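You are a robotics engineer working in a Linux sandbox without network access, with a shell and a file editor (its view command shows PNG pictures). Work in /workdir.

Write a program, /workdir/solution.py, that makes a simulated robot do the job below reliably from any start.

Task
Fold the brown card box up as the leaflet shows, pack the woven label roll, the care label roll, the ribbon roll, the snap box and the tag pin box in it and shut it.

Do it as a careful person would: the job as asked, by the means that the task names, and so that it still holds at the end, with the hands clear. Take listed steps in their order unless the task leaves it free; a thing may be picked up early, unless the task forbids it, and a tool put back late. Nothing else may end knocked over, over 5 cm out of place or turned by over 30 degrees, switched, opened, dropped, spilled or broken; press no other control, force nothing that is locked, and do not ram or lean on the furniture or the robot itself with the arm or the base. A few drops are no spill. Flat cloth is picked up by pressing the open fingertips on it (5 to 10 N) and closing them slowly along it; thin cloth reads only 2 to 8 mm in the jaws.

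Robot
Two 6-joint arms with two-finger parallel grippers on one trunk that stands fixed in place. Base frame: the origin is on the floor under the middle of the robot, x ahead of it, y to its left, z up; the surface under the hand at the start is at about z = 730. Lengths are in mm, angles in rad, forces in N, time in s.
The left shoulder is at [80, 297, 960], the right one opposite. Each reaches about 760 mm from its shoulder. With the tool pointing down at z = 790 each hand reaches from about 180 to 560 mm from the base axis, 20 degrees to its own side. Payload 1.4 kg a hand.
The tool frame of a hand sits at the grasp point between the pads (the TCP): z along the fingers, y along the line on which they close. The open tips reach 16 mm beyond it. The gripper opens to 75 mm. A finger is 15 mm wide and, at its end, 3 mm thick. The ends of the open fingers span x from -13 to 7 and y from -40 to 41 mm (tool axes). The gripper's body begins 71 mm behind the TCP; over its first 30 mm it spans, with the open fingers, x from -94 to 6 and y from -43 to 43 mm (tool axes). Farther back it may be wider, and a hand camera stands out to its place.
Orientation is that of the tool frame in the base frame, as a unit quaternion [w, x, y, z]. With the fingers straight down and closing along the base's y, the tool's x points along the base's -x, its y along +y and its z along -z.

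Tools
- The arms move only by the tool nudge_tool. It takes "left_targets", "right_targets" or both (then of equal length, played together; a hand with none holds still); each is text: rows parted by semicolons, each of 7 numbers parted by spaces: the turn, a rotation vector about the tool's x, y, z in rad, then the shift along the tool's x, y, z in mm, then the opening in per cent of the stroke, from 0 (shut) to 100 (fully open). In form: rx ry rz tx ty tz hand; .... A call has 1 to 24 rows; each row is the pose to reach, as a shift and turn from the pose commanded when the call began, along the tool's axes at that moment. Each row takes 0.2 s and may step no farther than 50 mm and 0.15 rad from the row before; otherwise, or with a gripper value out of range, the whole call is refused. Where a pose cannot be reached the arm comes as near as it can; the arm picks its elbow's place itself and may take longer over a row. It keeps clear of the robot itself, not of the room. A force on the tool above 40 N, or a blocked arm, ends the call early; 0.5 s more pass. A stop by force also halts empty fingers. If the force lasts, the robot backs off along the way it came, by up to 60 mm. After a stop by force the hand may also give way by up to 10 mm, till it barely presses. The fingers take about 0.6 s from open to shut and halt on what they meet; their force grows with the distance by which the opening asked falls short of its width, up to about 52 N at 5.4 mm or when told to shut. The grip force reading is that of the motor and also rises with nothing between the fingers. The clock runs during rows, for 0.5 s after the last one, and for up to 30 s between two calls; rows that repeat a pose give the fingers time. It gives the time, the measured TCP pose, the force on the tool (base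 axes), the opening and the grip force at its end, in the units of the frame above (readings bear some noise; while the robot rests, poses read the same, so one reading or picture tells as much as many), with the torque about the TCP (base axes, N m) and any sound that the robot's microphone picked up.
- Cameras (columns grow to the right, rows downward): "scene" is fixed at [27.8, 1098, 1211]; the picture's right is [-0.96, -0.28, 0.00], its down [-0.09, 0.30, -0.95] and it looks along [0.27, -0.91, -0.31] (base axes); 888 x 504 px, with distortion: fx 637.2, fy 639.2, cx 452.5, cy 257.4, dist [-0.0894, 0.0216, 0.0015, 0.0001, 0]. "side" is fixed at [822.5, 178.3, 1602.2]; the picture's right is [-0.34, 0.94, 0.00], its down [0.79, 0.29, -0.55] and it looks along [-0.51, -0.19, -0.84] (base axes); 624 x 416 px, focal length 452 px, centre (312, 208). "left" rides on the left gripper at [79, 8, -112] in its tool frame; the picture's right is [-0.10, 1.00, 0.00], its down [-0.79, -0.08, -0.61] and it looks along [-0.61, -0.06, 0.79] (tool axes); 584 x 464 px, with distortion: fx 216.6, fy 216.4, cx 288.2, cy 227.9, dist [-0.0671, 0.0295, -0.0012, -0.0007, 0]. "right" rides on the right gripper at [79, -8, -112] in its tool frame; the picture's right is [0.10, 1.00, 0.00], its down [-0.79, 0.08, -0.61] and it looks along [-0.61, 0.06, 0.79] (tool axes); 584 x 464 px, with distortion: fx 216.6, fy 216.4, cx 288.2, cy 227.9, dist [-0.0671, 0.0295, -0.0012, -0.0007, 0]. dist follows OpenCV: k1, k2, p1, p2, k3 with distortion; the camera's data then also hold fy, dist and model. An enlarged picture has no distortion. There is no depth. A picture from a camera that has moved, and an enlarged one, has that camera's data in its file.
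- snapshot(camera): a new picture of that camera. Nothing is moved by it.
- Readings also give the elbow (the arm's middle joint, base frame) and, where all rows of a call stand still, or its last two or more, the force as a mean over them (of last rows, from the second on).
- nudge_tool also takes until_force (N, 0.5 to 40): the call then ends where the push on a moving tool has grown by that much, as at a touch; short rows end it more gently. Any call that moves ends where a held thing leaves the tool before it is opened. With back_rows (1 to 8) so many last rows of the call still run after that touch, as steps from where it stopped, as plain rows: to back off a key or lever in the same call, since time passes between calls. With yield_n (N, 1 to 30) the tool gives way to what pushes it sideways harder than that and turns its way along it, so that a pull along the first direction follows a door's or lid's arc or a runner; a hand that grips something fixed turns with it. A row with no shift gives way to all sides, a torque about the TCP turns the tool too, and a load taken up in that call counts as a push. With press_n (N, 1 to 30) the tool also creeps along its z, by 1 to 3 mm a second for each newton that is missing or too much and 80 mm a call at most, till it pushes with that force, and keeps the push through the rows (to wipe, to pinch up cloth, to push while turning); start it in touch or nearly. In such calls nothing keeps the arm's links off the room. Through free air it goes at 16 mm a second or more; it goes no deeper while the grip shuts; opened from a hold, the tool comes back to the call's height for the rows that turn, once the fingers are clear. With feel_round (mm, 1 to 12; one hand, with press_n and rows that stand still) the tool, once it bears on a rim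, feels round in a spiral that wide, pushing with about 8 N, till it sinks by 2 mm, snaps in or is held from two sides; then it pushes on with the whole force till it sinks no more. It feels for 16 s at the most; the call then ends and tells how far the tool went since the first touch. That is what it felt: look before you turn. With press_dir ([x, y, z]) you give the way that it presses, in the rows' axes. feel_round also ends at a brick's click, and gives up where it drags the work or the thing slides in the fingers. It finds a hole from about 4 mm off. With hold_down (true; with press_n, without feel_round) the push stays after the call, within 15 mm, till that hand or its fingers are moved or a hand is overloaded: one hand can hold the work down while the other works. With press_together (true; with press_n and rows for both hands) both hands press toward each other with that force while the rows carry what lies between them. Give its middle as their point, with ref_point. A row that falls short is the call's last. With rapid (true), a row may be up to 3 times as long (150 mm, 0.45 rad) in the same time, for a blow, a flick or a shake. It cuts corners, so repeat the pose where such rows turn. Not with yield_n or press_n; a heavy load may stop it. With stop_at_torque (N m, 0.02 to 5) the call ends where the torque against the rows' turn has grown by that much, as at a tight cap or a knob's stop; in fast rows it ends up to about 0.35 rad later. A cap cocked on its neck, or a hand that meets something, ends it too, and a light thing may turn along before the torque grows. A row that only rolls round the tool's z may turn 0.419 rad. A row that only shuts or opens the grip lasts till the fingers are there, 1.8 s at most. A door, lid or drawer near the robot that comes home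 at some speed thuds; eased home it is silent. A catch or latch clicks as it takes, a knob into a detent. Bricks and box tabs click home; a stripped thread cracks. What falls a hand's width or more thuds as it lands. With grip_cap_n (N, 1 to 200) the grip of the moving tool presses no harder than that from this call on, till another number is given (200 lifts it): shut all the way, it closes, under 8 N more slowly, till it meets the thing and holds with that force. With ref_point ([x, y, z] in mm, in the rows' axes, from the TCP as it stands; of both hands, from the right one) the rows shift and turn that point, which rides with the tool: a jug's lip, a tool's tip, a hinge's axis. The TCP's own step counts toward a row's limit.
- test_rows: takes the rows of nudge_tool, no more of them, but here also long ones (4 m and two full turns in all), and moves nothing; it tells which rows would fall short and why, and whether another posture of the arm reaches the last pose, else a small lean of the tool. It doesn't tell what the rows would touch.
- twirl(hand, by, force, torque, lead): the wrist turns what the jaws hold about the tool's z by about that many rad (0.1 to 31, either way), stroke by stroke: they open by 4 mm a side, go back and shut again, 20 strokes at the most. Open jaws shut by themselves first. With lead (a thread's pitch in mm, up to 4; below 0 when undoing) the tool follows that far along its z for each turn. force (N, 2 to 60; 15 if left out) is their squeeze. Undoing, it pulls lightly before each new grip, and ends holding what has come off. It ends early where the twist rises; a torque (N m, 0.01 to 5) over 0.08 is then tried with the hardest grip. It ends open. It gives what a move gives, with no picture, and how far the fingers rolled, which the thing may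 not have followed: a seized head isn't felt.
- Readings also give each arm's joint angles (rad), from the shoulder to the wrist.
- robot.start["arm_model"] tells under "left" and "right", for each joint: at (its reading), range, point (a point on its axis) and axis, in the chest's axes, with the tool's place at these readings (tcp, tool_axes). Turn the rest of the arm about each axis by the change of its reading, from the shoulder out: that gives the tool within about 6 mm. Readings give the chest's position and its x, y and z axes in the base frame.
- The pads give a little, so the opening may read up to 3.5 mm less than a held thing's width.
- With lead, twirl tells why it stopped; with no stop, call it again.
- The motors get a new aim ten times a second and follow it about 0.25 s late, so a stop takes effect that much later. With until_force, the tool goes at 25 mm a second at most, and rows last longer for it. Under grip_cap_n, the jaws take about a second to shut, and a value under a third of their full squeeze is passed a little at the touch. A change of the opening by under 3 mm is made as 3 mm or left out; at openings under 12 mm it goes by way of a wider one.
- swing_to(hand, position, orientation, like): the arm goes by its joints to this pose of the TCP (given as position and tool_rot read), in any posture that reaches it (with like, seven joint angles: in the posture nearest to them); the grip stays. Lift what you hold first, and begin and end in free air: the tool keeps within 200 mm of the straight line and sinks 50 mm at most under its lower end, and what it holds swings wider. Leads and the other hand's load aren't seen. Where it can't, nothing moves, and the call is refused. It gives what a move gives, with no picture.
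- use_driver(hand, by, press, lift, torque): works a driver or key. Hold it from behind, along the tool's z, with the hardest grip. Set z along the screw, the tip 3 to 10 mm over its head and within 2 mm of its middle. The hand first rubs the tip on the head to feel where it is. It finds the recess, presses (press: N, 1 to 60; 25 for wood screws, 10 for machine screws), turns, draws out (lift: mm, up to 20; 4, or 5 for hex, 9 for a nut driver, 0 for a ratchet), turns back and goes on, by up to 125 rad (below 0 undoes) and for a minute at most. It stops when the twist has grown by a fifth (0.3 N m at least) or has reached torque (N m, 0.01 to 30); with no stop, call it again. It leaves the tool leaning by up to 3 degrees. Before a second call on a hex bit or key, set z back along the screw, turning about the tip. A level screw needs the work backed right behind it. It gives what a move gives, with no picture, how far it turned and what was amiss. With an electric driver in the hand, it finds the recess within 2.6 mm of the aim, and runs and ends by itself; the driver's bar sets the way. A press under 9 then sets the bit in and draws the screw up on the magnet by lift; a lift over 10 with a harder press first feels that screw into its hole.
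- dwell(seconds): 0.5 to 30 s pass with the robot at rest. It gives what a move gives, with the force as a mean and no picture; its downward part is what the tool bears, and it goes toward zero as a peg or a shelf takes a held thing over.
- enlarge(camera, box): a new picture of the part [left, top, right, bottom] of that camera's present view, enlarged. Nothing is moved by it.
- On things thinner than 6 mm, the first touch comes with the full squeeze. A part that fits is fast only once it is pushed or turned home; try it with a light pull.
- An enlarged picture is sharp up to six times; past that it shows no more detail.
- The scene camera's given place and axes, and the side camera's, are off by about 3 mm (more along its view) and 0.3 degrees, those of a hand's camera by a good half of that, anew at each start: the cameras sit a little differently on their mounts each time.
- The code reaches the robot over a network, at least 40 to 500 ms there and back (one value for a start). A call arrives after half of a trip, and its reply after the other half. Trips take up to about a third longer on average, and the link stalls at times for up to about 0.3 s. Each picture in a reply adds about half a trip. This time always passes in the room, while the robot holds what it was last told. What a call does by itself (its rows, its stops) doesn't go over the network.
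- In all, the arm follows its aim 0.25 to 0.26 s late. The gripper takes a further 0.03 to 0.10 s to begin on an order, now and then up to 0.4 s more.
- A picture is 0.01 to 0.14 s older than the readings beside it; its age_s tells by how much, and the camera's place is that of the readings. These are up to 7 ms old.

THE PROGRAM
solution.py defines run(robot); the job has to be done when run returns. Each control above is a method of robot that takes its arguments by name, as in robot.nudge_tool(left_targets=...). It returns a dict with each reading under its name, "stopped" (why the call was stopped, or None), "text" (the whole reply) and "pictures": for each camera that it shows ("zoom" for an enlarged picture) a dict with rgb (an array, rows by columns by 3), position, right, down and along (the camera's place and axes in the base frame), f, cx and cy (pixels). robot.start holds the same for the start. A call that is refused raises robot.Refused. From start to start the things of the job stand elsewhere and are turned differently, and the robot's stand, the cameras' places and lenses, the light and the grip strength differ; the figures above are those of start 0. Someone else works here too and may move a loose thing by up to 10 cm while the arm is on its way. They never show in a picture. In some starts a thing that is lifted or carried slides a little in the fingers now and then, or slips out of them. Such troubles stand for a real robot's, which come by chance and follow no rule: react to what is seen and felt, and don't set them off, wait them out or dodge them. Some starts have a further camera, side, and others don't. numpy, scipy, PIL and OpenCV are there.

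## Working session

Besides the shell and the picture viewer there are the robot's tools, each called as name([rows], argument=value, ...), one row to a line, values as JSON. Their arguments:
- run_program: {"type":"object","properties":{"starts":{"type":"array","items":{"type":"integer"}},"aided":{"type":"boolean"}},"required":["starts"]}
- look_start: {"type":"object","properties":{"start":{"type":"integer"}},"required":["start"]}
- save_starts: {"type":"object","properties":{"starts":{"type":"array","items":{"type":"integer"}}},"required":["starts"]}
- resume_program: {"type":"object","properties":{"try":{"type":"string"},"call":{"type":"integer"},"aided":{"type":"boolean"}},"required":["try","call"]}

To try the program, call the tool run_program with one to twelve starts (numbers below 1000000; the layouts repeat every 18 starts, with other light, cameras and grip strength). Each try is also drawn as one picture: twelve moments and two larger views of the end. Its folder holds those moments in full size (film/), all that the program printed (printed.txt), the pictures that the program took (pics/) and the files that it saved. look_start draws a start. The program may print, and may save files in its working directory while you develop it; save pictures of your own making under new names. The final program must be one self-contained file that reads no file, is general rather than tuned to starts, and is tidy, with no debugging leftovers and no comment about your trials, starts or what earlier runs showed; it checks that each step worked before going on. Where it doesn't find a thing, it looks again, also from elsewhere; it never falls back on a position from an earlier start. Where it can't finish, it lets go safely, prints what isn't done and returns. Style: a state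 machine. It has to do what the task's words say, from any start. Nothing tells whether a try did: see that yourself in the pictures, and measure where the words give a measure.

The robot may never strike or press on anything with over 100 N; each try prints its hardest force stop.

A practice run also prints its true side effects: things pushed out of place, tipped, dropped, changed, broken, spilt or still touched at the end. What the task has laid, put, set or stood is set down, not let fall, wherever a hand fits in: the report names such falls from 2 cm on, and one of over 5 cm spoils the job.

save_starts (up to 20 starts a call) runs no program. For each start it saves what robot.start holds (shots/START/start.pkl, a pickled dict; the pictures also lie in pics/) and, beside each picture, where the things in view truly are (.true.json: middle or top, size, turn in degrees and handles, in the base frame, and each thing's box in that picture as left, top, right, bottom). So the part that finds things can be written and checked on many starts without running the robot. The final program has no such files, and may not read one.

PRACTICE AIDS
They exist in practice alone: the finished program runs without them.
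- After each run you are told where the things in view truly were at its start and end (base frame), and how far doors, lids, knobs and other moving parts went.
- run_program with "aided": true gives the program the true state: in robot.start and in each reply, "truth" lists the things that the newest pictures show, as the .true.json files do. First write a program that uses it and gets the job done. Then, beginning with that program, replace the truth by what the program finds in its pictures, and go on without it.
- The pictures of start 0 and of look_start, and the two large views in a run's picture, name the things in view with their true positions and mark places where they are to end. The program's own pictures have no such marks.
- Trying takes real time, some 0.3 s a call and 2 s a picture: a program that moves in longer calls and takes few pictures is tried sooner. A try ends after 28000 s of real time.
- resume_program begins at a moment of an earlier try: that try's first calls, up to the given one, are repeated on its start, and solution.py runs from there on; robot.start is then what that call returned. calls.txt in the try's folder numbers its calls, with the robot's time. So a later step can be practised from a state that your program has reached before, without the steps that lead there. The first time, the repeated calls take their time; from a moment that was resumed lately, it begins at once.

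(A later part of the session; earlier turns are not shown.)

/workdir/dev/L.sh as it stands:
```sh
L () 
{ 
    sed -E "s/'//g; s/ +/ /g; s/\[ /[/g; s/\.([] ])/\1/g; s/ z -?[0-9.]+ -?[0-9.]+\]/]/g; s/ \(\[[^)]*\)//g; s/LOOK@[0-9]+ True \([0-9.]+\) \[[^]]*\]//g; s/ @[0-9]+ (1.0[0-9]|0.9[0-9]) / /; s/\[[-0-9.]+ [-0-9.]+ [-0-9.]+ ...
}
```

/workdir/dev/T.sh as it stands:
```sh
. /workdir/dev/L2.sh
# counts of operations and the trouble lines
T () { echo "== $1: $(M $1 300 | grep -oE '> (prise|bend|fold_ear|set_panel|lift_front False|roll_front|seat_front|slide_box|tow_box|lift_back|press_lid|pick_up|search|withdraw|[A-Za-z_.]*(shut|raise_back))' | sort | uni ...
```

```bash
cd /workdir; cat dev/hooks.py | cut -c1-260; cat dev/L2.sh; cat dev/tail.py | cut -c1-260
```

```text
# logging hooks shared by the dry run and by dev builds (exec'd in the program's namespace)
import time as _time
np.set_printoptions(precision=1,suppress=True,linewidth=200)
def short(v):
    if isinstance(v,(float,np.floating)): return '%.3g'%v
    if isinstance(v,np.ndarray): return '['+' '.join('%.0f'%x for x in v[:3,3])+' z %.1f %.1f]'%tuple(v[:2,2]) if v.shape==(4,4) else 'R' if v.shape==(3,3) else str(v)
    if isinstance(v,(tuple,list)): return '('+','.join(map(short,v[:5]))+')'
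    return str(v)
LINE=[]
def note(*a): LINE.append(' '.join(map(short,a)))
def flush():
    if LINE: print(' '.join(LINE));LINE.clear()
def logged(name):
    f=globals()[name]
    def g(cell,*a,**k):
        flush();note('>',name,*[x for x in a if not isinstance(x,list)][:2]);r=f(cell,*a,**k)
        if isinstance(r,(bool,np.bool_,list)): note('=',r)
        return r
    globals()[name]=g
for _n in'slide_box tow_box prise bend fold_ear set_panel lift_front roll_front seat_front lift_back pick_up set_down search draw_nearer'.split(): logged(_n)
def around(owner,name,after=None,before=None,static=False):
    f=globals()[name] if owner is None else getattr(owner,name)
    def g(*a,**k):
        if before: before(*a)
        r=f(*a,**k)
        if after: after(r,*a)
        return r
    if owner is None: globals()[name]=g
    else: setattr(owner,name,staticmethod(g) if static else g)
SLACKS=[]
def _opt(o): SLACKS.append(o.slack);note(o.hand[0].upper(),'s%.0f'%o.slack,o.choice)
around(Cell,'best',lambda r,*a:_opt(r),static=True)
around(Cell,'team',lambda r,*a:(_opt(r[0]),_opt(r[1]),SLACKS.append(r[2]-20),note('gap%.0f'%r[2])),static=True)
around(None,'plan_hold',lambda r,*a:(flush(),note('hold',a[1],'spot' if len(a)>2 else 'slot',r[0] and r[0][1:],'s%.0f'%r[1])))
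around(None,'carry_way',lambda r,c,h,*a:note('way n%d zmax%.0f s%.0f'%(len(r),max(s.pose[2,3] for s in r)-753,c.rate(h.hand,r,c.obstacles())[0]),'to',a[1]))
around(Lid,'take_up',before=lambda s,sh:(flush(),note('> lid',sh)))
around(Cell,'withdraw',before=lambda s:(flush(),note('> withdraw')))
. /workdir/dev/L.sh
M () { L $1 400 | sed -E 's/\(-?[0-9.]+ z-?[0-9]+ w([0-9]+)\)/\1/g; s/stopped in row ([0-9]+) \(([lr])[a-z]* hand\): /r\1\2 /g; s/\(the readings are.*//; s/ +/ /g' | cut -c1-${2:-210}; }
exec(open('/workdir/dev/hooks.py').read())
import pickle,functools,traceback
TRUE={'front wall':'front','wall top':'top','inner wall':'inner','back wall':'back','right lid wing':'right wing','left lid wing':'left wing','lid flap':'flap'}
AB=lambda n:''.join(w[0] for w in n.split()) if ' ' in n else n
OFFS=[];TRUTH={};COUNT=[0];SHARES=[]
class Stop(BaseException): pass
_call=Rig.call
def call(s,name,**a):
    COUNT[0]+=1;r=_call(s,name,**a)
    if 'blocked' in str(r.get('stopped')):
        h='left' if 'left' in r['stopped'] else 'right';note('BLOCK',(100*(solve_arm(h,s.command_for(h,s.wanted[h]))-s.joints(h))).round(),(100*(s.wanted[h].q-s.joints(h))).round())
    if name=='nudge_tool':
        for h in HANDS:
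            if h+'_targets' in a and np.abs(s.wanted[h].wrench).max()>8:
                v=np.array(a[h+'_targets'].split(';')[-1].split(),float);T=s.commanded[h]@twist_frame(v);q=solve_arm(h,T)
                if q is not None: OFFS.append(np.r_[COUNT[0],'blocked' in str(r.get('stopped')) and h in r['stopped'],q-s.joints(h),apart(T,read_pose(r,h)),r[h+'_contact_force'],s.wanted[h].wrench[:3]])
    if r.get('stopped'): note('STOP@%d'%COUNT[0],str(r['stopped'])[:40])
    if 'heard' in r['text']: note('@%d'%COUNT[0],*re.findall('heard:.*',r['text']))
    if 'short by' in r['text']: note('SHORT@%d'%COUNT[0],max(map(float,re.findall(r'short by ([\d.]+) mm',r['text'])),default=0))
    if name=='snapshot':
        for t in r.get('truth') or[]:
            n=t['name']
            if n=='brown card box': TRUTH['box']=(COUNT[0],np.r_[t['centre'][:2],np.radians(t['yaw'])])
            elif 'now' in t and n.startswith('brown'): TRUTH[TRUE.get(n[15:],n[15:])]=(COUNT[0],t['now'])
            elif n in ITEMS: TRUTH[n]=(COUNT[0],np.r_[t['centre'],t['yaw'],t['tilt']])
    return r
Rig.call=call
def fresh(): return{k:v for k,(n,v) in TRUTH.items() if n>=COUNT[0]-1}
_picture=Belief.picture
def picture(s,camera,shot):
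    p=_picture(s,camera,shot);p.shot=shot;return p
Belief.picture=picture
around(Belief,'align',lambda r,b,p:note(p.camera[0]+'%.2f'%SHARES[-1]))
around(Belief,'fit',lambda r,*a:SHARES.append(r))
def boxerr(b):
    t=fresh().get('box')
    return None if t is None else np.r_[b.part('box')[:2]-t[:2],np.degrees(wrap(b.part('box')[2]-t[2]))]
def dump(kind,s,pictures,**k):
    b=s.belief;shots=[(p.camera,{**p.shot,'rgb':cv2.imencode('.png',np.ascontiguousarray(p.shot['rgb']))[1]}) for p in pictures]
    return dict(kind=kind,mean=b.mean.copy(),cov=b.cov.copy(),mount=b.mount,shots=shots,truth=fresh(),places=s.places(),**k)
_settle=Cell.settle_on;INSIDE=[0]
def settle_on(s,pictures,*a,**k):
    if INSIDE[0]: return _settle(s,pictures,*a,**k)
    d=dump('look',s,pictures);SHARES.clear();r=_settle(s,pictures,*a,**k);e=boxerr(s.belief)
    if r<0.7 or len(SHARES)>1 or e is not None and np.abs(e).max()>6: note('LOOK@%d'%COUNT[0],r,tuple(SHARES),e);pickle.dump(d,open('l%04d.pkl'%COUNT[0],'wb'))
    return r
Cell.settle_on=settle_on
_measure=Cell.measure;SHOWN={}
def measure(s,pictures,creases,least):
    b=s.belief;d=dump('measure',s,pictures,creases=creases,least=least);pickle.dump(d,open('m%04d.pkl'%COUNT[0],'wb'));t=fresh();SHARES.clear()
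    if 'truth' in OPT:
        for k in CREASES:
            if k in t: b.expect(k,t[k],1.5)
    INSIDE[0]=1
    try: r=_measure(s,pictures,creases,least)
    finally: INSIDE[0]=0
    flush();e=boxerr(b);A=b.angles()
    note('  @%d'%COUNT[0],'' if r else 'FAIL','%.2f'%SHARES[-1],'%.0f,%.0f,%.0f'%(*b.part('box')[:2],np.degrees(b.part('box')[2])),'' if e is None or np.abs(e).max()<5 else e)
    for k in CREASES:
        if k in creases or k in t and abs(t[k]-A[k])>5 or abs(t.get(k,A[k])-SHOWN.get(k,0))>4: note(AB(k)+'=%.0f'%A[k]+('/%.0f'%t[k] if k in t else ''));SHOWN[k]=t.get(k,A[k])
    return r
Cell.measure=measure
_spot=spot_items
def spot_items(cell,p,names,middle,half):
    r=_spot(cell,p,names,middle,half);t=fresh();bad=False
    for n in names:
        if n in r and n in t:
            e=r[n][1][:2,3]-t[n][:2];dy=0 if ITEMS[n].is_round else np.degrees(wrap(2*(yaw_of(r[n][1])-np.radians(t[n][3]))))/2
            if np.abs(e).max()>8 or abs(dy)>7: note('ITEM@%d'%COUNT[0],AB(n),r[n][0],e,dy)
        elif n not in r and half[0]<200: note('MISS@%d'%COUNT[0],AB(n))
    pickle.dump(dump('items',cell,[p],names=names,middle=middle,half=half),open('i%04d.pkl'%COUNT[0],'wb'))
    return r
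Cell.note=(lambda f:lambda s,n,p:(f(s,n,p),n in s.packed and np.abs(s.packed[n][:2,3]-SHOWN.get(n,999)).max()>3 and(note(AB(n),s.packed[n][:2,3].round()),SHOWN.update({n:s.packed[n][:2,3]}))))(Cell.note)
KEYS='commanded heading adrift near_edge far_bound right_bound left_bound items packed variety'.split()
def save(j,name):
    c=j.cell;d={k:getattr(c,k) for k in KEYS};r={k:v for k,v in c.reply.items() if k.startswith(HANDS) or k=='t'}
    d.update(clicks=c.clicks,wanted={h:tuple(w) for h,w in c.wanted.items()},hold=c.hold and tuple(c.hold),reply=r,mean=c.belief.mean,cov=c.belief.cov,mount=c.belief.mount,tries=dict(j.tries),prised=j.prised,in_doubt=j.in_doubt,stage=j.stage,state=name,count=C
    pickle.dump(d,open('s%04d.pkl'%COUNT[0],'wb'))
def state(name):
    f=getattr(Job,name)
    @functools.wraps(f)
    def g(j):
        flush();save(j,name);note('[%d]'%COUNT[0])
        if name==OPT.get('until') or COUNT[0]>int(OPT.get('calls',1500)): raise Stop
        try: return f(j)
        finally: flush()
    setattr(Job,name,g)
for _n in'survey clear sides ears front cover back pack shut check'.split(): state(_n)
if 'extra' in OPT: exec(open('/workdir/dev/'+OPT['extra']).read())
def run(robot):
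    d=pickle.load(open(OPT['resume'],'rb')) if 'resume' in OPT else None
    if d:
        class Proxy:
            start=pickle.load(open('/workdir/shots/0/start.pkl','rb'))
            def __getattr__(s,k): return getattr(robot,k)
        j=Job(Proxy());c=j.cell;b=c.belief
        for k in KEYS+['reply']: setattr(c,k,d[k])
        c.wanted={h:Row(*w) for h,w in d['wanted'].items()};c.hold=d['hold'] and Hold(*d['hold']);b.mean,b.cov,b.mount=d['mean'],d['cov'],d['mount']
        j.tries=Counter(d['tries']);j.prised=d['prised'];j.in_doubt=d['in_doubt'];j.stage=d.get('stage');c.clicks=d.get('clicks',0);j.state=getattr(j,d['state']);COUNT[0]=d['count'];SHOWN.update(b.angles())
    else: j=Job(robot)
    try: j.run();flush();print('DONE',COUNT[0],j.cell.reply.get('t'))
    except GiveUp as e: flush();j.abandon(e)
    except Stop: flush();print('stopped at',COUNT[0])
    except Exception: flush();print(''.join(traceback.format_exc().splitlines(True)[-10:]))
    np.save('offs.npy',np.array(OFFS));print(' '*2500)
_prise=prise;_pl=Rig.play;INP=[0]
def prise(cell,name):
    INP[0]=1
    try: return _prise(cell,name)
    finally: INP[0]=0
def play_(s,paths,*a,**k):
    _pl(s,paths,*a,**k)
    if INP[0]:
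        for h in paths:
            if s.wanted[h].wrench[2]<-5: note('(%.1f z%.0f w%.0f)'%(np.degrees(s.pose(h)[2,1]-s.aim(h)[2,1])*np.sign(s.aim(h)[:3,1]@(s.aim(h)[:3,3]-s.belief.box()@[0,0,0,1]@np.eye(4)[:,:3])),tip_of(s.pose(h))[2]-tip_of(s.aim(h))[2],s.opening(h)))
Rig.play=play_
if 'trace' in OPT:
    WATCH=OPT['trace'].split(',');_play=Rig.play
    def play(s,paths,*a,**k):
        n=int(OPT.get('split',999));m=max(map(len,paths.values()))
        if m>n and any(s.aim(h)[2,3]<TABLE+60 and s.belief.true_pose(h,paths[h][-1].q)[2,3]<TABLE+60 for h in paths):
            play(s,{h:p[:n] for h,p in paths.items()},**k);return play(s,{h:p[n:] or p[-1:] for h,p in paths.items()},*a,**k)
        _play(s,paths,*a,**k);low=[h for h in paths if s.pose(h)[2,3]<TABLE+int(OPT.get('low',85))]
        if not low or COUNT[0]<int(OPT.get('from',0)): return
        flush();Bi=inverse(s.belief.box());n=COUNT[0];s.call('snapshot',camera=OPT.get('cam',low[0]));t=fresh()
        f=lambda v:','.join('%.0f'%x for x in v)
        print('   %d'%n,*['%s=%.0f'%(w,v) for w in WATCH for k,v in t.items() if AB(k)==w],*['| %s %s want %s w%.0f g%.0f F%s m%s'%(h[0],f(apply(Bi,tip_of(s.pose(h)))),f(apply(Bi,tip_of(s.aim(h)))),s.opening(h),s.reply[h+'_grip_force'],f(Bi[:3,:3]@s.wanted[h].
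    Rig.play=play

if 'run_x' in globals(): run=run_x
around(None,'find_table_edge',lambda r,*a:note('edge',r))
GAPS=[];around(Cell,'routes',lambda r,*a:GAPS.append(max(x.gap for x in r)))
def gapnote(r,*a):
    if min(GAPS,default=9)<3: note('GAP@%d'%COUNT[0],round(min(GAPS)))
    GAPS.clear()
around(Cell,"travel",gapnote)
```

```bash
cd /workdir; . dev/T.sh; for s in 100 101 102 103 104 105 106 107 108 109 110 111; do echo "$s: $(M runs/140_start$s 400 | grep -oE '(> (bend [a-z ]*(wing|flap)|tow_box|lift_back|lid)|[lr]w=[0-9/-]+)' | tr '\n' ' ')"; done
```

```text
100: > tow_box > bend right wing rw=99/97 > tow_box > bend left wing lw=98/98 > bend flap > bend flap > tow_box > lift_back rw=91/90 > lid > lid 
101: > tow_box > bend left wing lw=101/97 > tow_box > bend right wing rw=98/97 > bend flap > tow_box > lift_back lw=92/90 > lid > lid 
102: > tow_box > bend right wing rw=98/97 > tow_box > bend left wing lw=97/97 > bend flap > bend flap > tow_box > lift_back rw=91/90 > lid > lid 
103: > tow_box > bend right wing rw=100/97 > tow_box > bend left wing lw=99/99 > bend flap > bend flap > tow_box > lift_back rw=92/89 > lid > lid 
104: > tow_box > bend right wing rw=97/97 > tow_box > bend left wing lw=97/97 > bend flap > bend flap > tow_box > lift_back rw=92/90 > lid > lid 
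105: > tow_box > bend right wing rw=101/97 > tow_box > bend left wing lw=98/99 > bend flap > bend flap > tow_box > lift_back rw=91/90 > lid > lid 
106: > tow_box > bend right wing rw=99/96 > tow_box > bend left wing lw=97/97 > bend flap > tow_box > lift_back rw=91/90 > lid > lid 
107: > tow_box > bend right wing rw=100/97 > tow_box > bend left wing lw=97/98 > bend flap > bend flap > tow_box > lift_back rw=91/90 > lid > lid 
108: > tow_box > bend right wing rw=99/97 > tow_box > bend left wing lw=98/98 > bend flap > bend flap > tow_box lw=98/91 > lift_back rw=91/90 lw=97/91 > lid lw=97/91 lw=97/91 lw=97/91 lw=97/91 lw=97/91 lw=97/91 lw=97/91 > lid lw=97 
109: > tow_box > bend right wing rw=99/97 > tow_box > bend left wing lw=97/98 > bend flap > bend flap > tow_box > lift_back rw=92/90 > lid > lid 
110: > tow_box > bend right wing rw=98/97 > tow_box > bend left wing lw=98/98 > bend flap > bend flap > tow_box lw=97/93 > lift_back rw=91/90 > lid > lid 
111: > tow_box > bend right wing rw=97/96 > tow_box > bend left wing lw=97/97 > bend flap > bend flap > tow_box > lift_back rw=92/90 > lid > lid 
```

```bash
cd /workdir; . dev/T.sh; for s in 108 110 104; do echo "== $s"; M runs/140_start$s 260 | grep -A12 -E '> bend (left) wing' ; done; sed -n '195,245p' src/6_folding.py
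```

```text
== 108
[511]> bend left wing 170 R s25 (-26,0.15,-1,0.12) L s18 gap22 389,90,175 lw=98/98
[528]> prise flap R s25 (0,0,-1,0) 75 75 59 58 56 75 57 56 52 = True
[543]> bend flap 125 R s25 (55,-0.15,-1,0.2) L s24 gap27 383,89,178 flap=45/47
[558]> bend flap 125 R s25 (55,-0.15,-1,0.12) L s25 gap25 383,89,178 flap=64/65
[571]> tow_box L s25 (0,0,-1,0) 380,27,184 lw=98/91
> lift_back R s25 (right wing,-15,-1) L s18 gap29 379,27,184 back=18 lid=0/-0 rw=91/90 lw=97/91
[596]> lid False R s25 (0,0,-1,0) L s25 (0,0,-1,0) gap116 379,26,184 back=41 lid=4/1 lw=97/91
[609]hold woven label roll slot (left,0,1.31) s14
> pick_up (woven label roll,left,0,1.31)
> set_down None way n17 zmax62 s25 to [325 -2 733] wlr [56 24] 381,25,184 [6.1 -1.6 -0 ] lw=97/91 wlr [60 25]
[631]hold care label roll slot (left,24,5.76) s14
> pick_up (care label roll,left,24,5.76)
> set_down None way n13 zmax62 s25 to [383 -1 733] clr [0 26] 381,25,184 lw=97/91 clr [3 26]
== 110
[453]> bend left wing 170 R s25 (-26,0.3,-1,0.2) L s19 gap25 390,89,-185 lw=98/98
[470]> prise flap R s24 (0,0,-1,0) 75 75 58 57 55 75 55 53 46 = True
[485]> bend flap 125 R s25 (55,-0.15,-1,0.2) L s25 gap33 387,89,-183 flap=49/52
[501]> bend flap 125 R s25 (25,-0.15,-1,0.12) L s25 gap37 387,88,-183 flap=61/64
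[514]> tow_box L s25 (0,0,-1,0) 382,27,-176 lw=97/93
> lift_back R s25 (right wing,-15,-1) L s25 gap28 381,28,-176 back=19 lid=-0/-0 rw=91/90
[539]> lid False R s25 (0,0,-1,0) L s25 (40,0,-1,0) gap130 380,26,-176 back=42 lid=0/1
[552]hold woven label roll slot (right,37,0.262) s14
> pick_up (woven label roll,right,37,0.262)
> set_down None way n16 zmax130 s23 to [382 -0 733] wlr [0 26] 381,25,-177 
[574]hold care label roll slot (right,47,0.524) s-4
hold care label roll spot (right,47,0.524) s2
> draw_nearer care label roll R s25 (right,1.2,-1.1,[-0.9 -0.4 0 ])
== 104
[449]> bend left wing 170 R s12 (-26,0.15,1,0.2) L s25 gap34 SHORT@464 19
cover: a pose was out of reach
> withdraw 386,91,176 lw=97/97
[473]> prise flap R s25 (0,0,-1,0) 75 74 57 57 56 75 56 56 55 = True
[488]> bend flap 125 R s25 (55,-0.15,-1,0.2) L s25 gap30 374,95,182 flap=48/52
[504]> bend flap 125 R s25 (55,0,-1,0.12) L s25 gap32 374,95,182 flap=54/56
[516]> tow_box L s25 (0,0,-1,0) 379,26,184 
> lift_back R s25 (right wing,-15,-1) L s25 gap29 379,26,184 back=19 lid=0/-1 rw=92/90
[541]> lid False R s25 (-30,0,-1,0) L s25 (0,0,-1,0) gap124 377,25,184 back=42 lid=0/0
[554]hold woven label roll slot (right,16,0.524) s14
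> pick_up (woven label roll,right,16,0.524)
> set_down None way n19 zmax130 s14 to [379 -1 733] wlr [0 26] 378,24,184 wlr [5 29]
[577]hold care label roll slot (right,47,0.524) s0
        return Step(frame(R,tip-16*R[:,2]),0,force*(normal+0.8*lift),tip)
    def key_steps(choice):
        start=at(choice,first,gap=9).slack();return[start,at(choice,70).slack(),at(choice,115).slack(),at(choice,final,2.5),start.up(60)]
    obstacles=cell.obstacles(skip=[name]);workers=[]
    for hand in HANDS:
        choices=[]
        for out,side,roll,follow in product((-0.15,0,0.2,0.4,0.6,0.8),(-0.4,-0.2,0,0.2,0.4),0.45*np.arange(-4,5),(0,0.4,0.8)):
            choice=(leaning(hand,apply(crease,[25,0,25]),out,side,roll)[:3,:3],follow)
            tipping=max(contact(choice,angle,upright)[3] for angle in(10,30,50))
            lever=tipping<0.8 and min(contact(choice,angle,crease)[4] for angle in(80,110,final))
            if lever>20: choices.append((*choice,4*abs(out)+6*abs(side)+35*tipping+0.3*(reach-lever)))
        workers+=cell.options(choices,key_steps,lambda choice:choice[2],obstacles,[hand])
    spots=[(-40*sx,-35*sy),(0,-35*sy),(-40*sx,0)]
    if sy<0 or belief.angle('front')<5: spots+=[(x*sx,150 if sy<0 else -95) for x in(0,-50)]
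    worker,helper,_=cell.team(sorted(workers,key=lambda option:-option.value),cell.holders(spots,cell.obstacles()))
    hand,choice=worker.hand,worker.choice
    hold_down=cell.approach(hand,at(choice,first,gap=9),pressing(helper.choice[0]));crease=belief.crease(name)
    cell.descend(hand,[at(choice,first,gap=9)],hold_down)
    stages=[[at(choice,angle,2) for angle in angles] for angles in(np.linspace(first,100,14),np.linspace(110,final,4))]
    cell.follow(hand,stages,tolerance=7,most=5,tries=2,speed=50);cell.stay(hand,2)
    cell.move(hand,[at(choice,115,1),at(choice,85),at(choice,55),at(choice,55).up(60)]);cell.let_go(OTHER[hand])
    belief.expect(name,sprung_back(final+5),6);belief.loosen(PANELS[name].parent,4)
def set_panel(cell,name,to,leave):
    """Take a standing panel by its faces, tilt it to one angle and leave it at another."""
    belief=cell.belief;crease=belief.crease(name);first=np.clip(belief.angle(name),75,100);depth=LEAVES[name].depth-19
    def key_steps(grip):
        start=astride(crease,grip,first,depth,34);return[start,astride(crease,grip,to,depth,3),start.up(55)]
    choices=grips(LEAVES[name].stations,(-0.5,-0.25,0,0.25,0.5))
    plan=cell.best(cell.options(choices,key_steps,lambda grip:30*grip.lean**2+abs(grip.station)/10,cell.obstacles(skip=[name])))
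    hand,grip=plan.hand,plan.choice
    cell.approach(hand,astride(crease,grip,first,depth,34),height=55);crease=belief.crease(name)
    def at(angle,width,down=0): return astride(crease,grip,angle,depth,width).adding(-down*UP)
    cell.move(hand,[at(first,34)],hold=1)
    cell.move(hand,[at(first,0)]*4+[at(to,0,2)]*3,150,grip_cap_n=20)
    cell.move(hand,[at(leave,0,1)]*2+[at(leave,30)]*3+[at(leave,30).up(60)],100)
    belief.expect(name,leave-2,3);belief.loosen('box',[6,6,0.03])
def plan_front(cell,key_steps,rows,counter):
    crease=cell.belief.crease('front');obstacles=cell.obstacles(skip=FRONT_WALL)
    workers=cell.options(grips((-15,0,15)),key_steps,lambda grip:abs(grip.station)/5+120*abs(grip.lean),obstacles)
    worker,helper,_=cell.team(workers,cell.holders(product((-35,0,35),rows),obstacles,counter*crease[:3,0]))
    return worker.hand,worker.choice,pressing(helper.choice[0])
def lift_front(cell,fully):
    """Push on the edge of the flat front wall: a little way to break its creases, or fully upright."""
    belief=cell.belief;crease=belief.crease('front');span,lift,shove=95.5,4.1,10.5
    def at(grip,x,z,force=None): return finger(crease,grip,x,z,force,60,-0.12,outer=True)
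    def chord(grip,angle,push):
        c,s=cos_sin(angle);return at(grip,(span-1)*c,(span-1)*s-HALF_CARD,(-push,(lift*min(1,angle/17)-push*s)/c))
    def arc(grip,angle):
        c,s=cos_sin(angle);return at(grip,(span-1)*c+2*s,0.9*(span-1)*s-4,(-lift*(1.7-0.6*s),0.3*lift*c))
    def key_steps(grip): return[at(grip,span,0,(-7,0)),arc(grip,90) if fully else chord(grip,25,shove),at(grip,span+8,60)]
    hand,grip,hold_down=plan_front(cell,key_steps,(30,45),4)
```

```bash
cd /workdir; ls runs/140_start108/s05*.pkl; python3 build.py dev calls=1500 until=pack resume=/workdir/runs/140_start108/s0543.pkl trace=lw,flap split=8 cam=scene low=130 hands=1; grep -n "trace" dev/tail.py | head -3; tail -c 700 <(grep -n "hands" dev/tail.py)
```

```text
runs/140_start108/s0511.pkl
runs/140_start108/s0528.pkl
runs/140_start108/s0543.pkl
runs/140_start108/s0558.pkl
runs/140_start108/s0571.pkl
runs/140_start108/s0596.pkl
3573 lines; long: []
2:import pickle,functools,traceback
104:    except Exception: flush();print(''.join(traceback.format_exc().splitlines(True)[-10:]))
117:if 'trace' in OPT:
127:        print('   %d'%n,*['%s=%.0f'%(w,v) for w in WATCH for k,v in t.items() if AB(k)==w],*['| %s %s want %s w%.0f g%.0f F%s m%s'%(h[0],f(apply(Bi,tip_of(s.pose(h)))),f(apply(Bi,tip_of(s.aim(h)))),s.opening(h),s.reply[h+'_grip_force'],f(Bi[:3,:3]@s.wanted[h].wrench[:3]),f(Bi[:3,:3]@s.reply[h+'_contact_force'])) for h in low[:int(OPT.get('hands',1))]])
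```

resume_program(try="140_start108", call=543, aided=true)

```text
start 108: the program ran to its end; ended at 1304 s after 108 calls; force stops 0; side effects: none; picture: runs/147_start108/film.png
truly, at the start (base frame, mm): brown card box middle [298.0, 76.0, 731.0], turned 165.0 degrees; woven label roll middle [548.0, 105.0, 739.0], turned 156.0 degrees; brown card box inside top [297.0, 74.0, 733.0], turned 165.0 degrees; care label roll middle [503.0, 11.0, 740.0], turned -30.0 degrees; ribbon roll middle [464.0, 189.0, 738.0], turned -179.0 degrees; snap box middle [585.0, -54.0, 740.0], turned 93.0 degrees; tag pin box middle [476.0, 308.0, 740.0], turned 46.0 degrees; brown card box inner wall middle [333.0, 212.0, 731.0], turned to 0.0 degrees (shut 90.0, open 0.0); brown card box wall top middle [326.0, 187.0, 731.0], turned to -0.0 degrees (shut 90.0, open 0.0); brown card box front wall middle [320.0, 162.0, 731.0], turned to -0.0 degrees (shut 90.0, open 0.0); brown card box left front ear middle [436.0, 135.0, 731.0], turned to -0.0 degrees (shut 90.0, open 0.0); brown card box right front ear middle [205.0, 195.0, 731.0], turned to -0.0 degrees (shut 90.0, open 0.0); brown card box left side middle [413.0, 46.0, 731.0], turned to 0.0 degrees (shut 90.0, open 0.0); brown card box right side middle [182.0, 106.0, 731.0], turned to 0.0 degrees (shut 90.0, open 0.0); brown card box back wall middle [275.0, -11.0, 731.0], turned to -0.0 degrees (shut 90.0, open 0.0); brown card box lid flap middle [234.0, -169.0, 731.0], turned to 0.0 degrees (shut 90.0, open 0.0)
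truly, at the end (base frame, mm): brown card box middle [375.0, 26.0, 731.0], turned -176.0 degrees; woven label roll middle [542.0, 249.0, 739.0], turned 156.0 degrees; brown card box inside top [375.0, 25.0, 733.0], turned -176.0 degrees; care label roll middle [577.0, 163.0, 740.0], turned 0.0 degrees; ribbon roll middle [376.0, 285.0, 738.0], turned -179.0 degrees; snap box middle [577.0, -198.0, 740.0], turned 89.0 degrees; tag pin box middle [476.0, 308.0, 740.0], turned 46.0 degrees; brown card box lid flap middle [387.0, -156.0, 864.0], turned to 66.9 degrees (shut 90.0, open 0.0); brown card box lid middle [384.0, -118.0, 805.0], turned to 0.7 degrees (shut 90.0, open 0.0); brown card box right lid wing middle [292.0, -114.0, 819.0], turned to 90.0 degrees (shut 90.0, open 0.0); brown card box wall top middle [370.0, 90.0, 777.0], turned to 87.5 degrees (shut 90.0, open 0.0); brown card box left lid wing middle [474.0, -102.0, 819.0], turned to 93.9 degrees (shut 90.0, open 0.0); brown card box inner wall middle [371.0, 86.0, 755.0], turned to 91.6 degrees (shut 90.0, open 0.0); brown card box front wall middle [370.0, 93.0, 754.0], turned to 89.3 degrees (shut 90.0, open 0.0); brown card box right front ear middle [302.0, 85.0, 754.0], turned to 89.6 degrees (shut 90.0, open 0.0); brown card box left front ear middle [438.0, 94.0, 754.0], turned to 89.6 degrees (shut 90.0, open 0.0)
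truly, parts that move: brown card box inner wall turns from 90 (shut) to 0 (open) degrees: 0 at the start, -0.9 to 110 on the way, 91.6 at the end; brown card box wall top turns from 90 (shut) to 0 (open) degrees: -0 at the start, -1.2 to 98.8 on the way, 87.5 at the end; brown card box front wall turns from 90 (shut) to 0 (open) degrees: -0 at the start, -0.2 to 91.1 on the way, 89.3 at the end; brown card box left front ear turns from 90 (shut) to 0 (open) degrees: -0 at the start, -23.2 to 161.5 on the way, 89.6 at the end; brown card box right front ear turns from 90 (shut) to 0 (open) degrees: -0 at the start, -78.8 to 168.9 on the way, 89.6 at the end; brown card box left side turns from 90 (shut) to 0 (open) degrees: 0 at the start, 0 to 147.5 on the way, 89.1 at the end; brown card box right side turns from 90 (shut) to 0 (open) degrees: 0 at the start, 0 to 161.3 on the way, 89.1 at the end; brown card box back wall turns from 90 (shut) to 0 (open) degrees: -0 at the start, -1.4 to 19.6 on the way, 19.6 at the end
```

```bash
cd /workdir; cut -c1-170 runs/147_start108/printed.txt | head -48
```

```text
[543]
> bend flap 125 R s25 (55,-0.15,-1,0.2) L s24 ([325 -30 748 z -0.0 -0.3],25.3) gap27
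   544 lw=98 flap=10 | l 62,127,63 want 55,130,67 w0 g21 F0,0,0 m3,-2,0
   546 lw=98 flap=10 | r -57,246,66 want -56,243,67 w75 g0 F0,0,0 m4,1,0
   549 lw=98 flap=10 | r -56,244,12 want -56,243,15 w75 g0 F0,0,0 m-0,-0,1
   551 lw=99 flap=10 | r -57,243,8 want -56,243,7 w75 g0 F0,0,-5 m-1,1,7
   553 lw=94 flap=10 | r -56,228,7 want -56,234,8 w75 g0 F-0,-6,-2 m5,7,2
   555 lw=94 flap=40 | r -62,217,25 want -56,232,15 w75 g0 F-0,-9,3 m-1,7,-4
   557 lw=94 flap=58 | r -61,207,34 want -56,223,26 w75 g0 F-0,-6,1 m5,6,-0
   559 lw=94 flap=58 | r -61,207,32 want -56,220,28 w75 g1 F-0,-6,1 m3,6,1
   561 lw=94 flap=84 | r -60,191,35 want -56,196,33 w75 g0 F0,-5,-1 m4,7,2
   563 lw=94 flap=93 | r -58,187,27 want -56,183,29 w75 g0 F0,-3,-4 m4,7,3
   565 lw=94 flap=49 | r -62,229,94 want -56,228,94 w75 g0 F0,0,0 m1,-1,-1
   567 lw=94 flap=49 | l 54,130,67 want 55,130,67 w0 g22 F0,0,0 m0,-1,-2
  @572  0.99 383,89,178  flap=48/49
[572]
> bend flap 125 R s25 (55,0,-1,0.12) L s25 ([324 -34 748 z -0.0 -0.3],25.3) gap30
   573 lw=94 flap=49 | l 58,129,74 want 55,130,67 w0 g22 F0,0,0 m1,0,1
   575 lw=94 flap=49 | r -56,246,77 want -55,243,78 w50 g0 F0,0,0 m-0,-1,2
   578 lw=94 flap=49 | r -55,246,17 want -55,243,18 w50 g0 F0,0,0 m-0,-0,1
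   580 lw=94 flap=72 | r -57,218,29 want -55,225,28 w51 g1 F0,-3,0 m4,4,1
   582 lw=94 flap=106 | r -57,199,31 want -55,207,30 w51 g2 F0,-6,-1 m3,6,2
   584 lw=94 flap=127 | r -57,189,26 want -55,196,26 w51 g1 F0,-3,-4 m3,4,3
   586 lw=94 flap=67 | r -61,238,90 want -55,240,88 w50 g0 F0,0,0 m-0,-1,-1
   588 lw=94 flap=67 | l 54,135,70 want 55,130,67 w0 g22 F0,0,0 m0,-1,-2
  @593  0.99 383,89,178  flap=66/67
[593]
[593]
> tow_box [380.   25.    3.2] L s25 (0,0,-1,0)
   594 | l -2,-66,73 want -0,-63,75 w34 g0 F0,0,0 m-5,2,-1
   596 | l -2,-66,73 want -0,-63,75 w34 g0 F0,0,0 m-4,2,-0
   599 | l 0,-67,23 want 0,-63,25 w34 g0 F0,0,0 m1,0,2
   601 | l -1,-66,23 want 0,-63,25 w9 g24 F0,0,0 m-1,0,5
   603 | l 9,1,24 want 8,1,25 w9 g24 F0,0,0 m4,-3,-0
   605 | l 10,2,24 want 8,1,25 w9 g24 F0,0,0 m4,-3,1
   607 | l 8,1,24 want 7,1,26 w9 g25 F0,0,0 m3,-2,0
   609 | l 6,1,85 want 7,1,86 w34 g0 F0,0,0 m0,1,-2
  @614  1.00 380,26,184 [ 5.2 -1.5  0.1] lw=97/94
> lift_back R s25 (right wing,-15,-1) L s18 ([437 32 747 z -0.1 -0.5],6.65) gap29
   615 | l -55,6,64 want -55,5,67 w0 g27 F0,0,0 m0,-0,1
   617 | r 92,168,63 want 92,169,64 w34 g0 F0,0,0 m-3,-0,-0
   620 | r 93,168,8 want 92,169,9 w34 g0 F0,0,0 m-1,0,1
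   622 | r 94,168,8 want 92,169,9 w3 g18 F0,0,0 m-0,1,5
   624 | r 93,111,85 want 92,107,85 w3 g18 F-0,-3,3 m3,7,-4
   626 | r 89,146,102 want 92,149,101 w34 g0 F0,0,0 m0,-0,-2
   628 flap=67 | l -55,7,67 want -55,5,67 w0 g28 F0,0,0 m0,-0,-1
  @633  0.99 380,26,184 [ 5.6 -1.1 -0.2] back=20 lid=-0/-0 rw=91/90
[633]
```

```bash
cd /workdir; python3 build.py dev calls=800; grep -n "def axes_frame" -A4 src/1_base.py; grep -n "CARRIED\|^COVER\|^WINGS" src/1_base.py | cut -c1-220; for r in runs/13[5-9]_* runs/140_*; do grep -h "> lid True" $r/printed.txt | grep -o "LOOK@.*" | sed -E 's/\[[^]]*\]//g' | cut -c1-120; done
```

```text
3573 lines; long: []
43:def axes_frame(y,z,p): return frame(np.stack([np.cross(y,z),y,z],1),p)
44-def inverse(T): return frame(T[:3,:3].T,-T[:3,:3].T@T[:3,3])
45-def apply(T,points): return np.asarray(points)@T[:3,:3].T+T[:3,3]
46-def between(A,B,t):
47-    turn=from_rotvec(t*to_rotvec(A[:3,:3].T@B[:3,:3]))
143:WINGS=('right wing','left wing')
145:COVER=('back','lid','flap')+WINGS
157:CARRIED={name:carried_by(name) for name in NAMES}
LOOK@737 0.921 (0.921)  LOOK@746 0.927 (0.927) 
LOOK@659 0.992 (0.992) 
LOOK@810 0.938 (0.938)  LOOK@819 1.01 (1.01) 
LOOK@692 0.887 (0.887)  LOOK@701 1 (1) 
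LOOK@706 0.958 (0.958)  LOOK@715 0.985 (0.985) 
LOOK@727 0.922 (0.922) 
```

run_program(starts=[202], aided=true)

```text
start 202: the program ran to its end; ended at 1222 s after 683 calls; force stops 0; side effects: none; picture: runs/148_start202/film.png
truly, at the start (base frame, mm): brown card box middle [379.0, 28.0, 731.0], turned 177.0 degrees; woven label roll middle [491.0, -284.0, 739.0], turned 12.0 degrees; brown card box inside top [379.0, 26.0, 733.0], turned 177.0 degrees; care label roll middle [602.0, -163.0, 740.0], turned -83.0 degrees; ribbon roll middle [576.0, 24.0, 738.0], turned -171.0 degrees; snap box middle [693.0, 242.0, 740.0], turned 122.0 degrees; tag pin box middle [600.0, 123.0, 740.0], turned -125.0 degrees; spare label bundle middle [335.0, 522.0, 742.0], turned -84.0 degrees; small square tray middle [370.0, 410.0, 741.0], turned -90.0 degrees; thread reel middle [415.0, 520.0, 757.0], turned 90.0 degrees; brown card box lid flap middle [367.0, -225.0, 731.0], turned to 0.0 degrees (shut 90.0, open 0.0); folded yellow t-shirt middle [575.0, 450.0, 761.0], turned -89.0 degrees; folded yellow t-shirt middle [585.0, 454.0, 740.0], turned -91.0 degrees; brown card box inner wall middle [386.0, 168.0, 731.0], turned to 0.0 degrees (shut 90.0, open 0.0); brown card box right lid wing middle [262.0, -143.0, 731.0], turned to 0.0 degrees (shut 90.0, open 0.0); brown card box right front ear middle [264.0, 125.0, 731.0], turned to -0.0 degrees (shut 90.0, open 0.0)
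truly, at the end (base frame, mm): brown card box middle [381.0, 21.0, 731.0], turned -176.0 degrees; woven label roll middle [328.0, -8.0, 742.0], turned -14.0 degrees; brown card box inside top [381.0, 20.0, 733.0], turned -176.0 degrees; care label roll middle [381.0, -8.0, 743.0], turned -64.0 degrees; ribbon roll middle [433.0, 1.0, 741.0], turned -144.0 degrees; snap box middle [339.0, 47.0, 743.0], turned 8.0 degrees; tag pin box middle [410.0, 53.0, 743.0], turned -176.0 degrees; small square tray middle [370.0, 410.0, 741.0], turned -90.0 degrees; spare label bundle middle [335.0, 522.0, 742.0], turned -84.0 degrees; thread reel middle [415.0, 520.0, 757.0], turned 90.0 degrees; brown card box wall top middle [376.0, 85.0, 777.0], turned to 88.5 degrees (shut 90.0, open 0.0); brown card box right front ear middle [309.0, 79.0, 754.0], turned to 89.6 degrees (shut 90.0, open 0.0); brown card box front wall middle [376.0, 88.0, 754.0], turned to 89.4 degrees (shut 90.0, open 0.0); brown card box inner wall middle [377.0, 81.0, 755.0], turned to 90.7 degrees (shut 90.0, open 0.0); brown card box lid flap middle [377.0, 76.0, 752.0], turned to 83.9 degrees (shut 90.0, open 0.0); brown card box right back ear middle [315.0, -48.0, 754.0], turned to 89.5 degrees (shut 90.0, open 0.0)
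truly, parts that move: brown card box lid flap turns from 90 (shut) to 0 (open) degrees: 0 at the start, 0 to 120.5 on the way, 83.9 at the end; brown card box inner wall turns from 90 (shut) to 0 (open) degrees: 0 at the start, -0.5 to 110.3 on the way, 90.7 at the end; brown card box right lid wing turns from 90 (shut) to 0 (open) degrees: 0 at the start, 0 to 172 on the way, 89.4 at the end; brown card box right front ear turns from 90 (shut) to 0 (open) degrees: -0 at the start, -78.8 to 168.6 on the way, 89.6 at the end; brown card box wall top turns from 90 (shut) to 0 (open) degrees: -0 at the start, -0.1 to 98.7 on the way, 88.5 at the end; brown card box front wall turns from 90 (shut) to 0 (open) degrees: -0 at the start, -0.2 to 91.4 on the way, 89.4 at the end; brown card box back wall turns from 90 (shut) to 0 (open) degrees: -0 at the start, -1.8 to 90.6 on the way, 87.4 at the end; brown card box lid turns from 90 (shut) to 0 (open) degrees: -0 at the start, -3.8 to 95.5 on the way, 95.5 at the end
```

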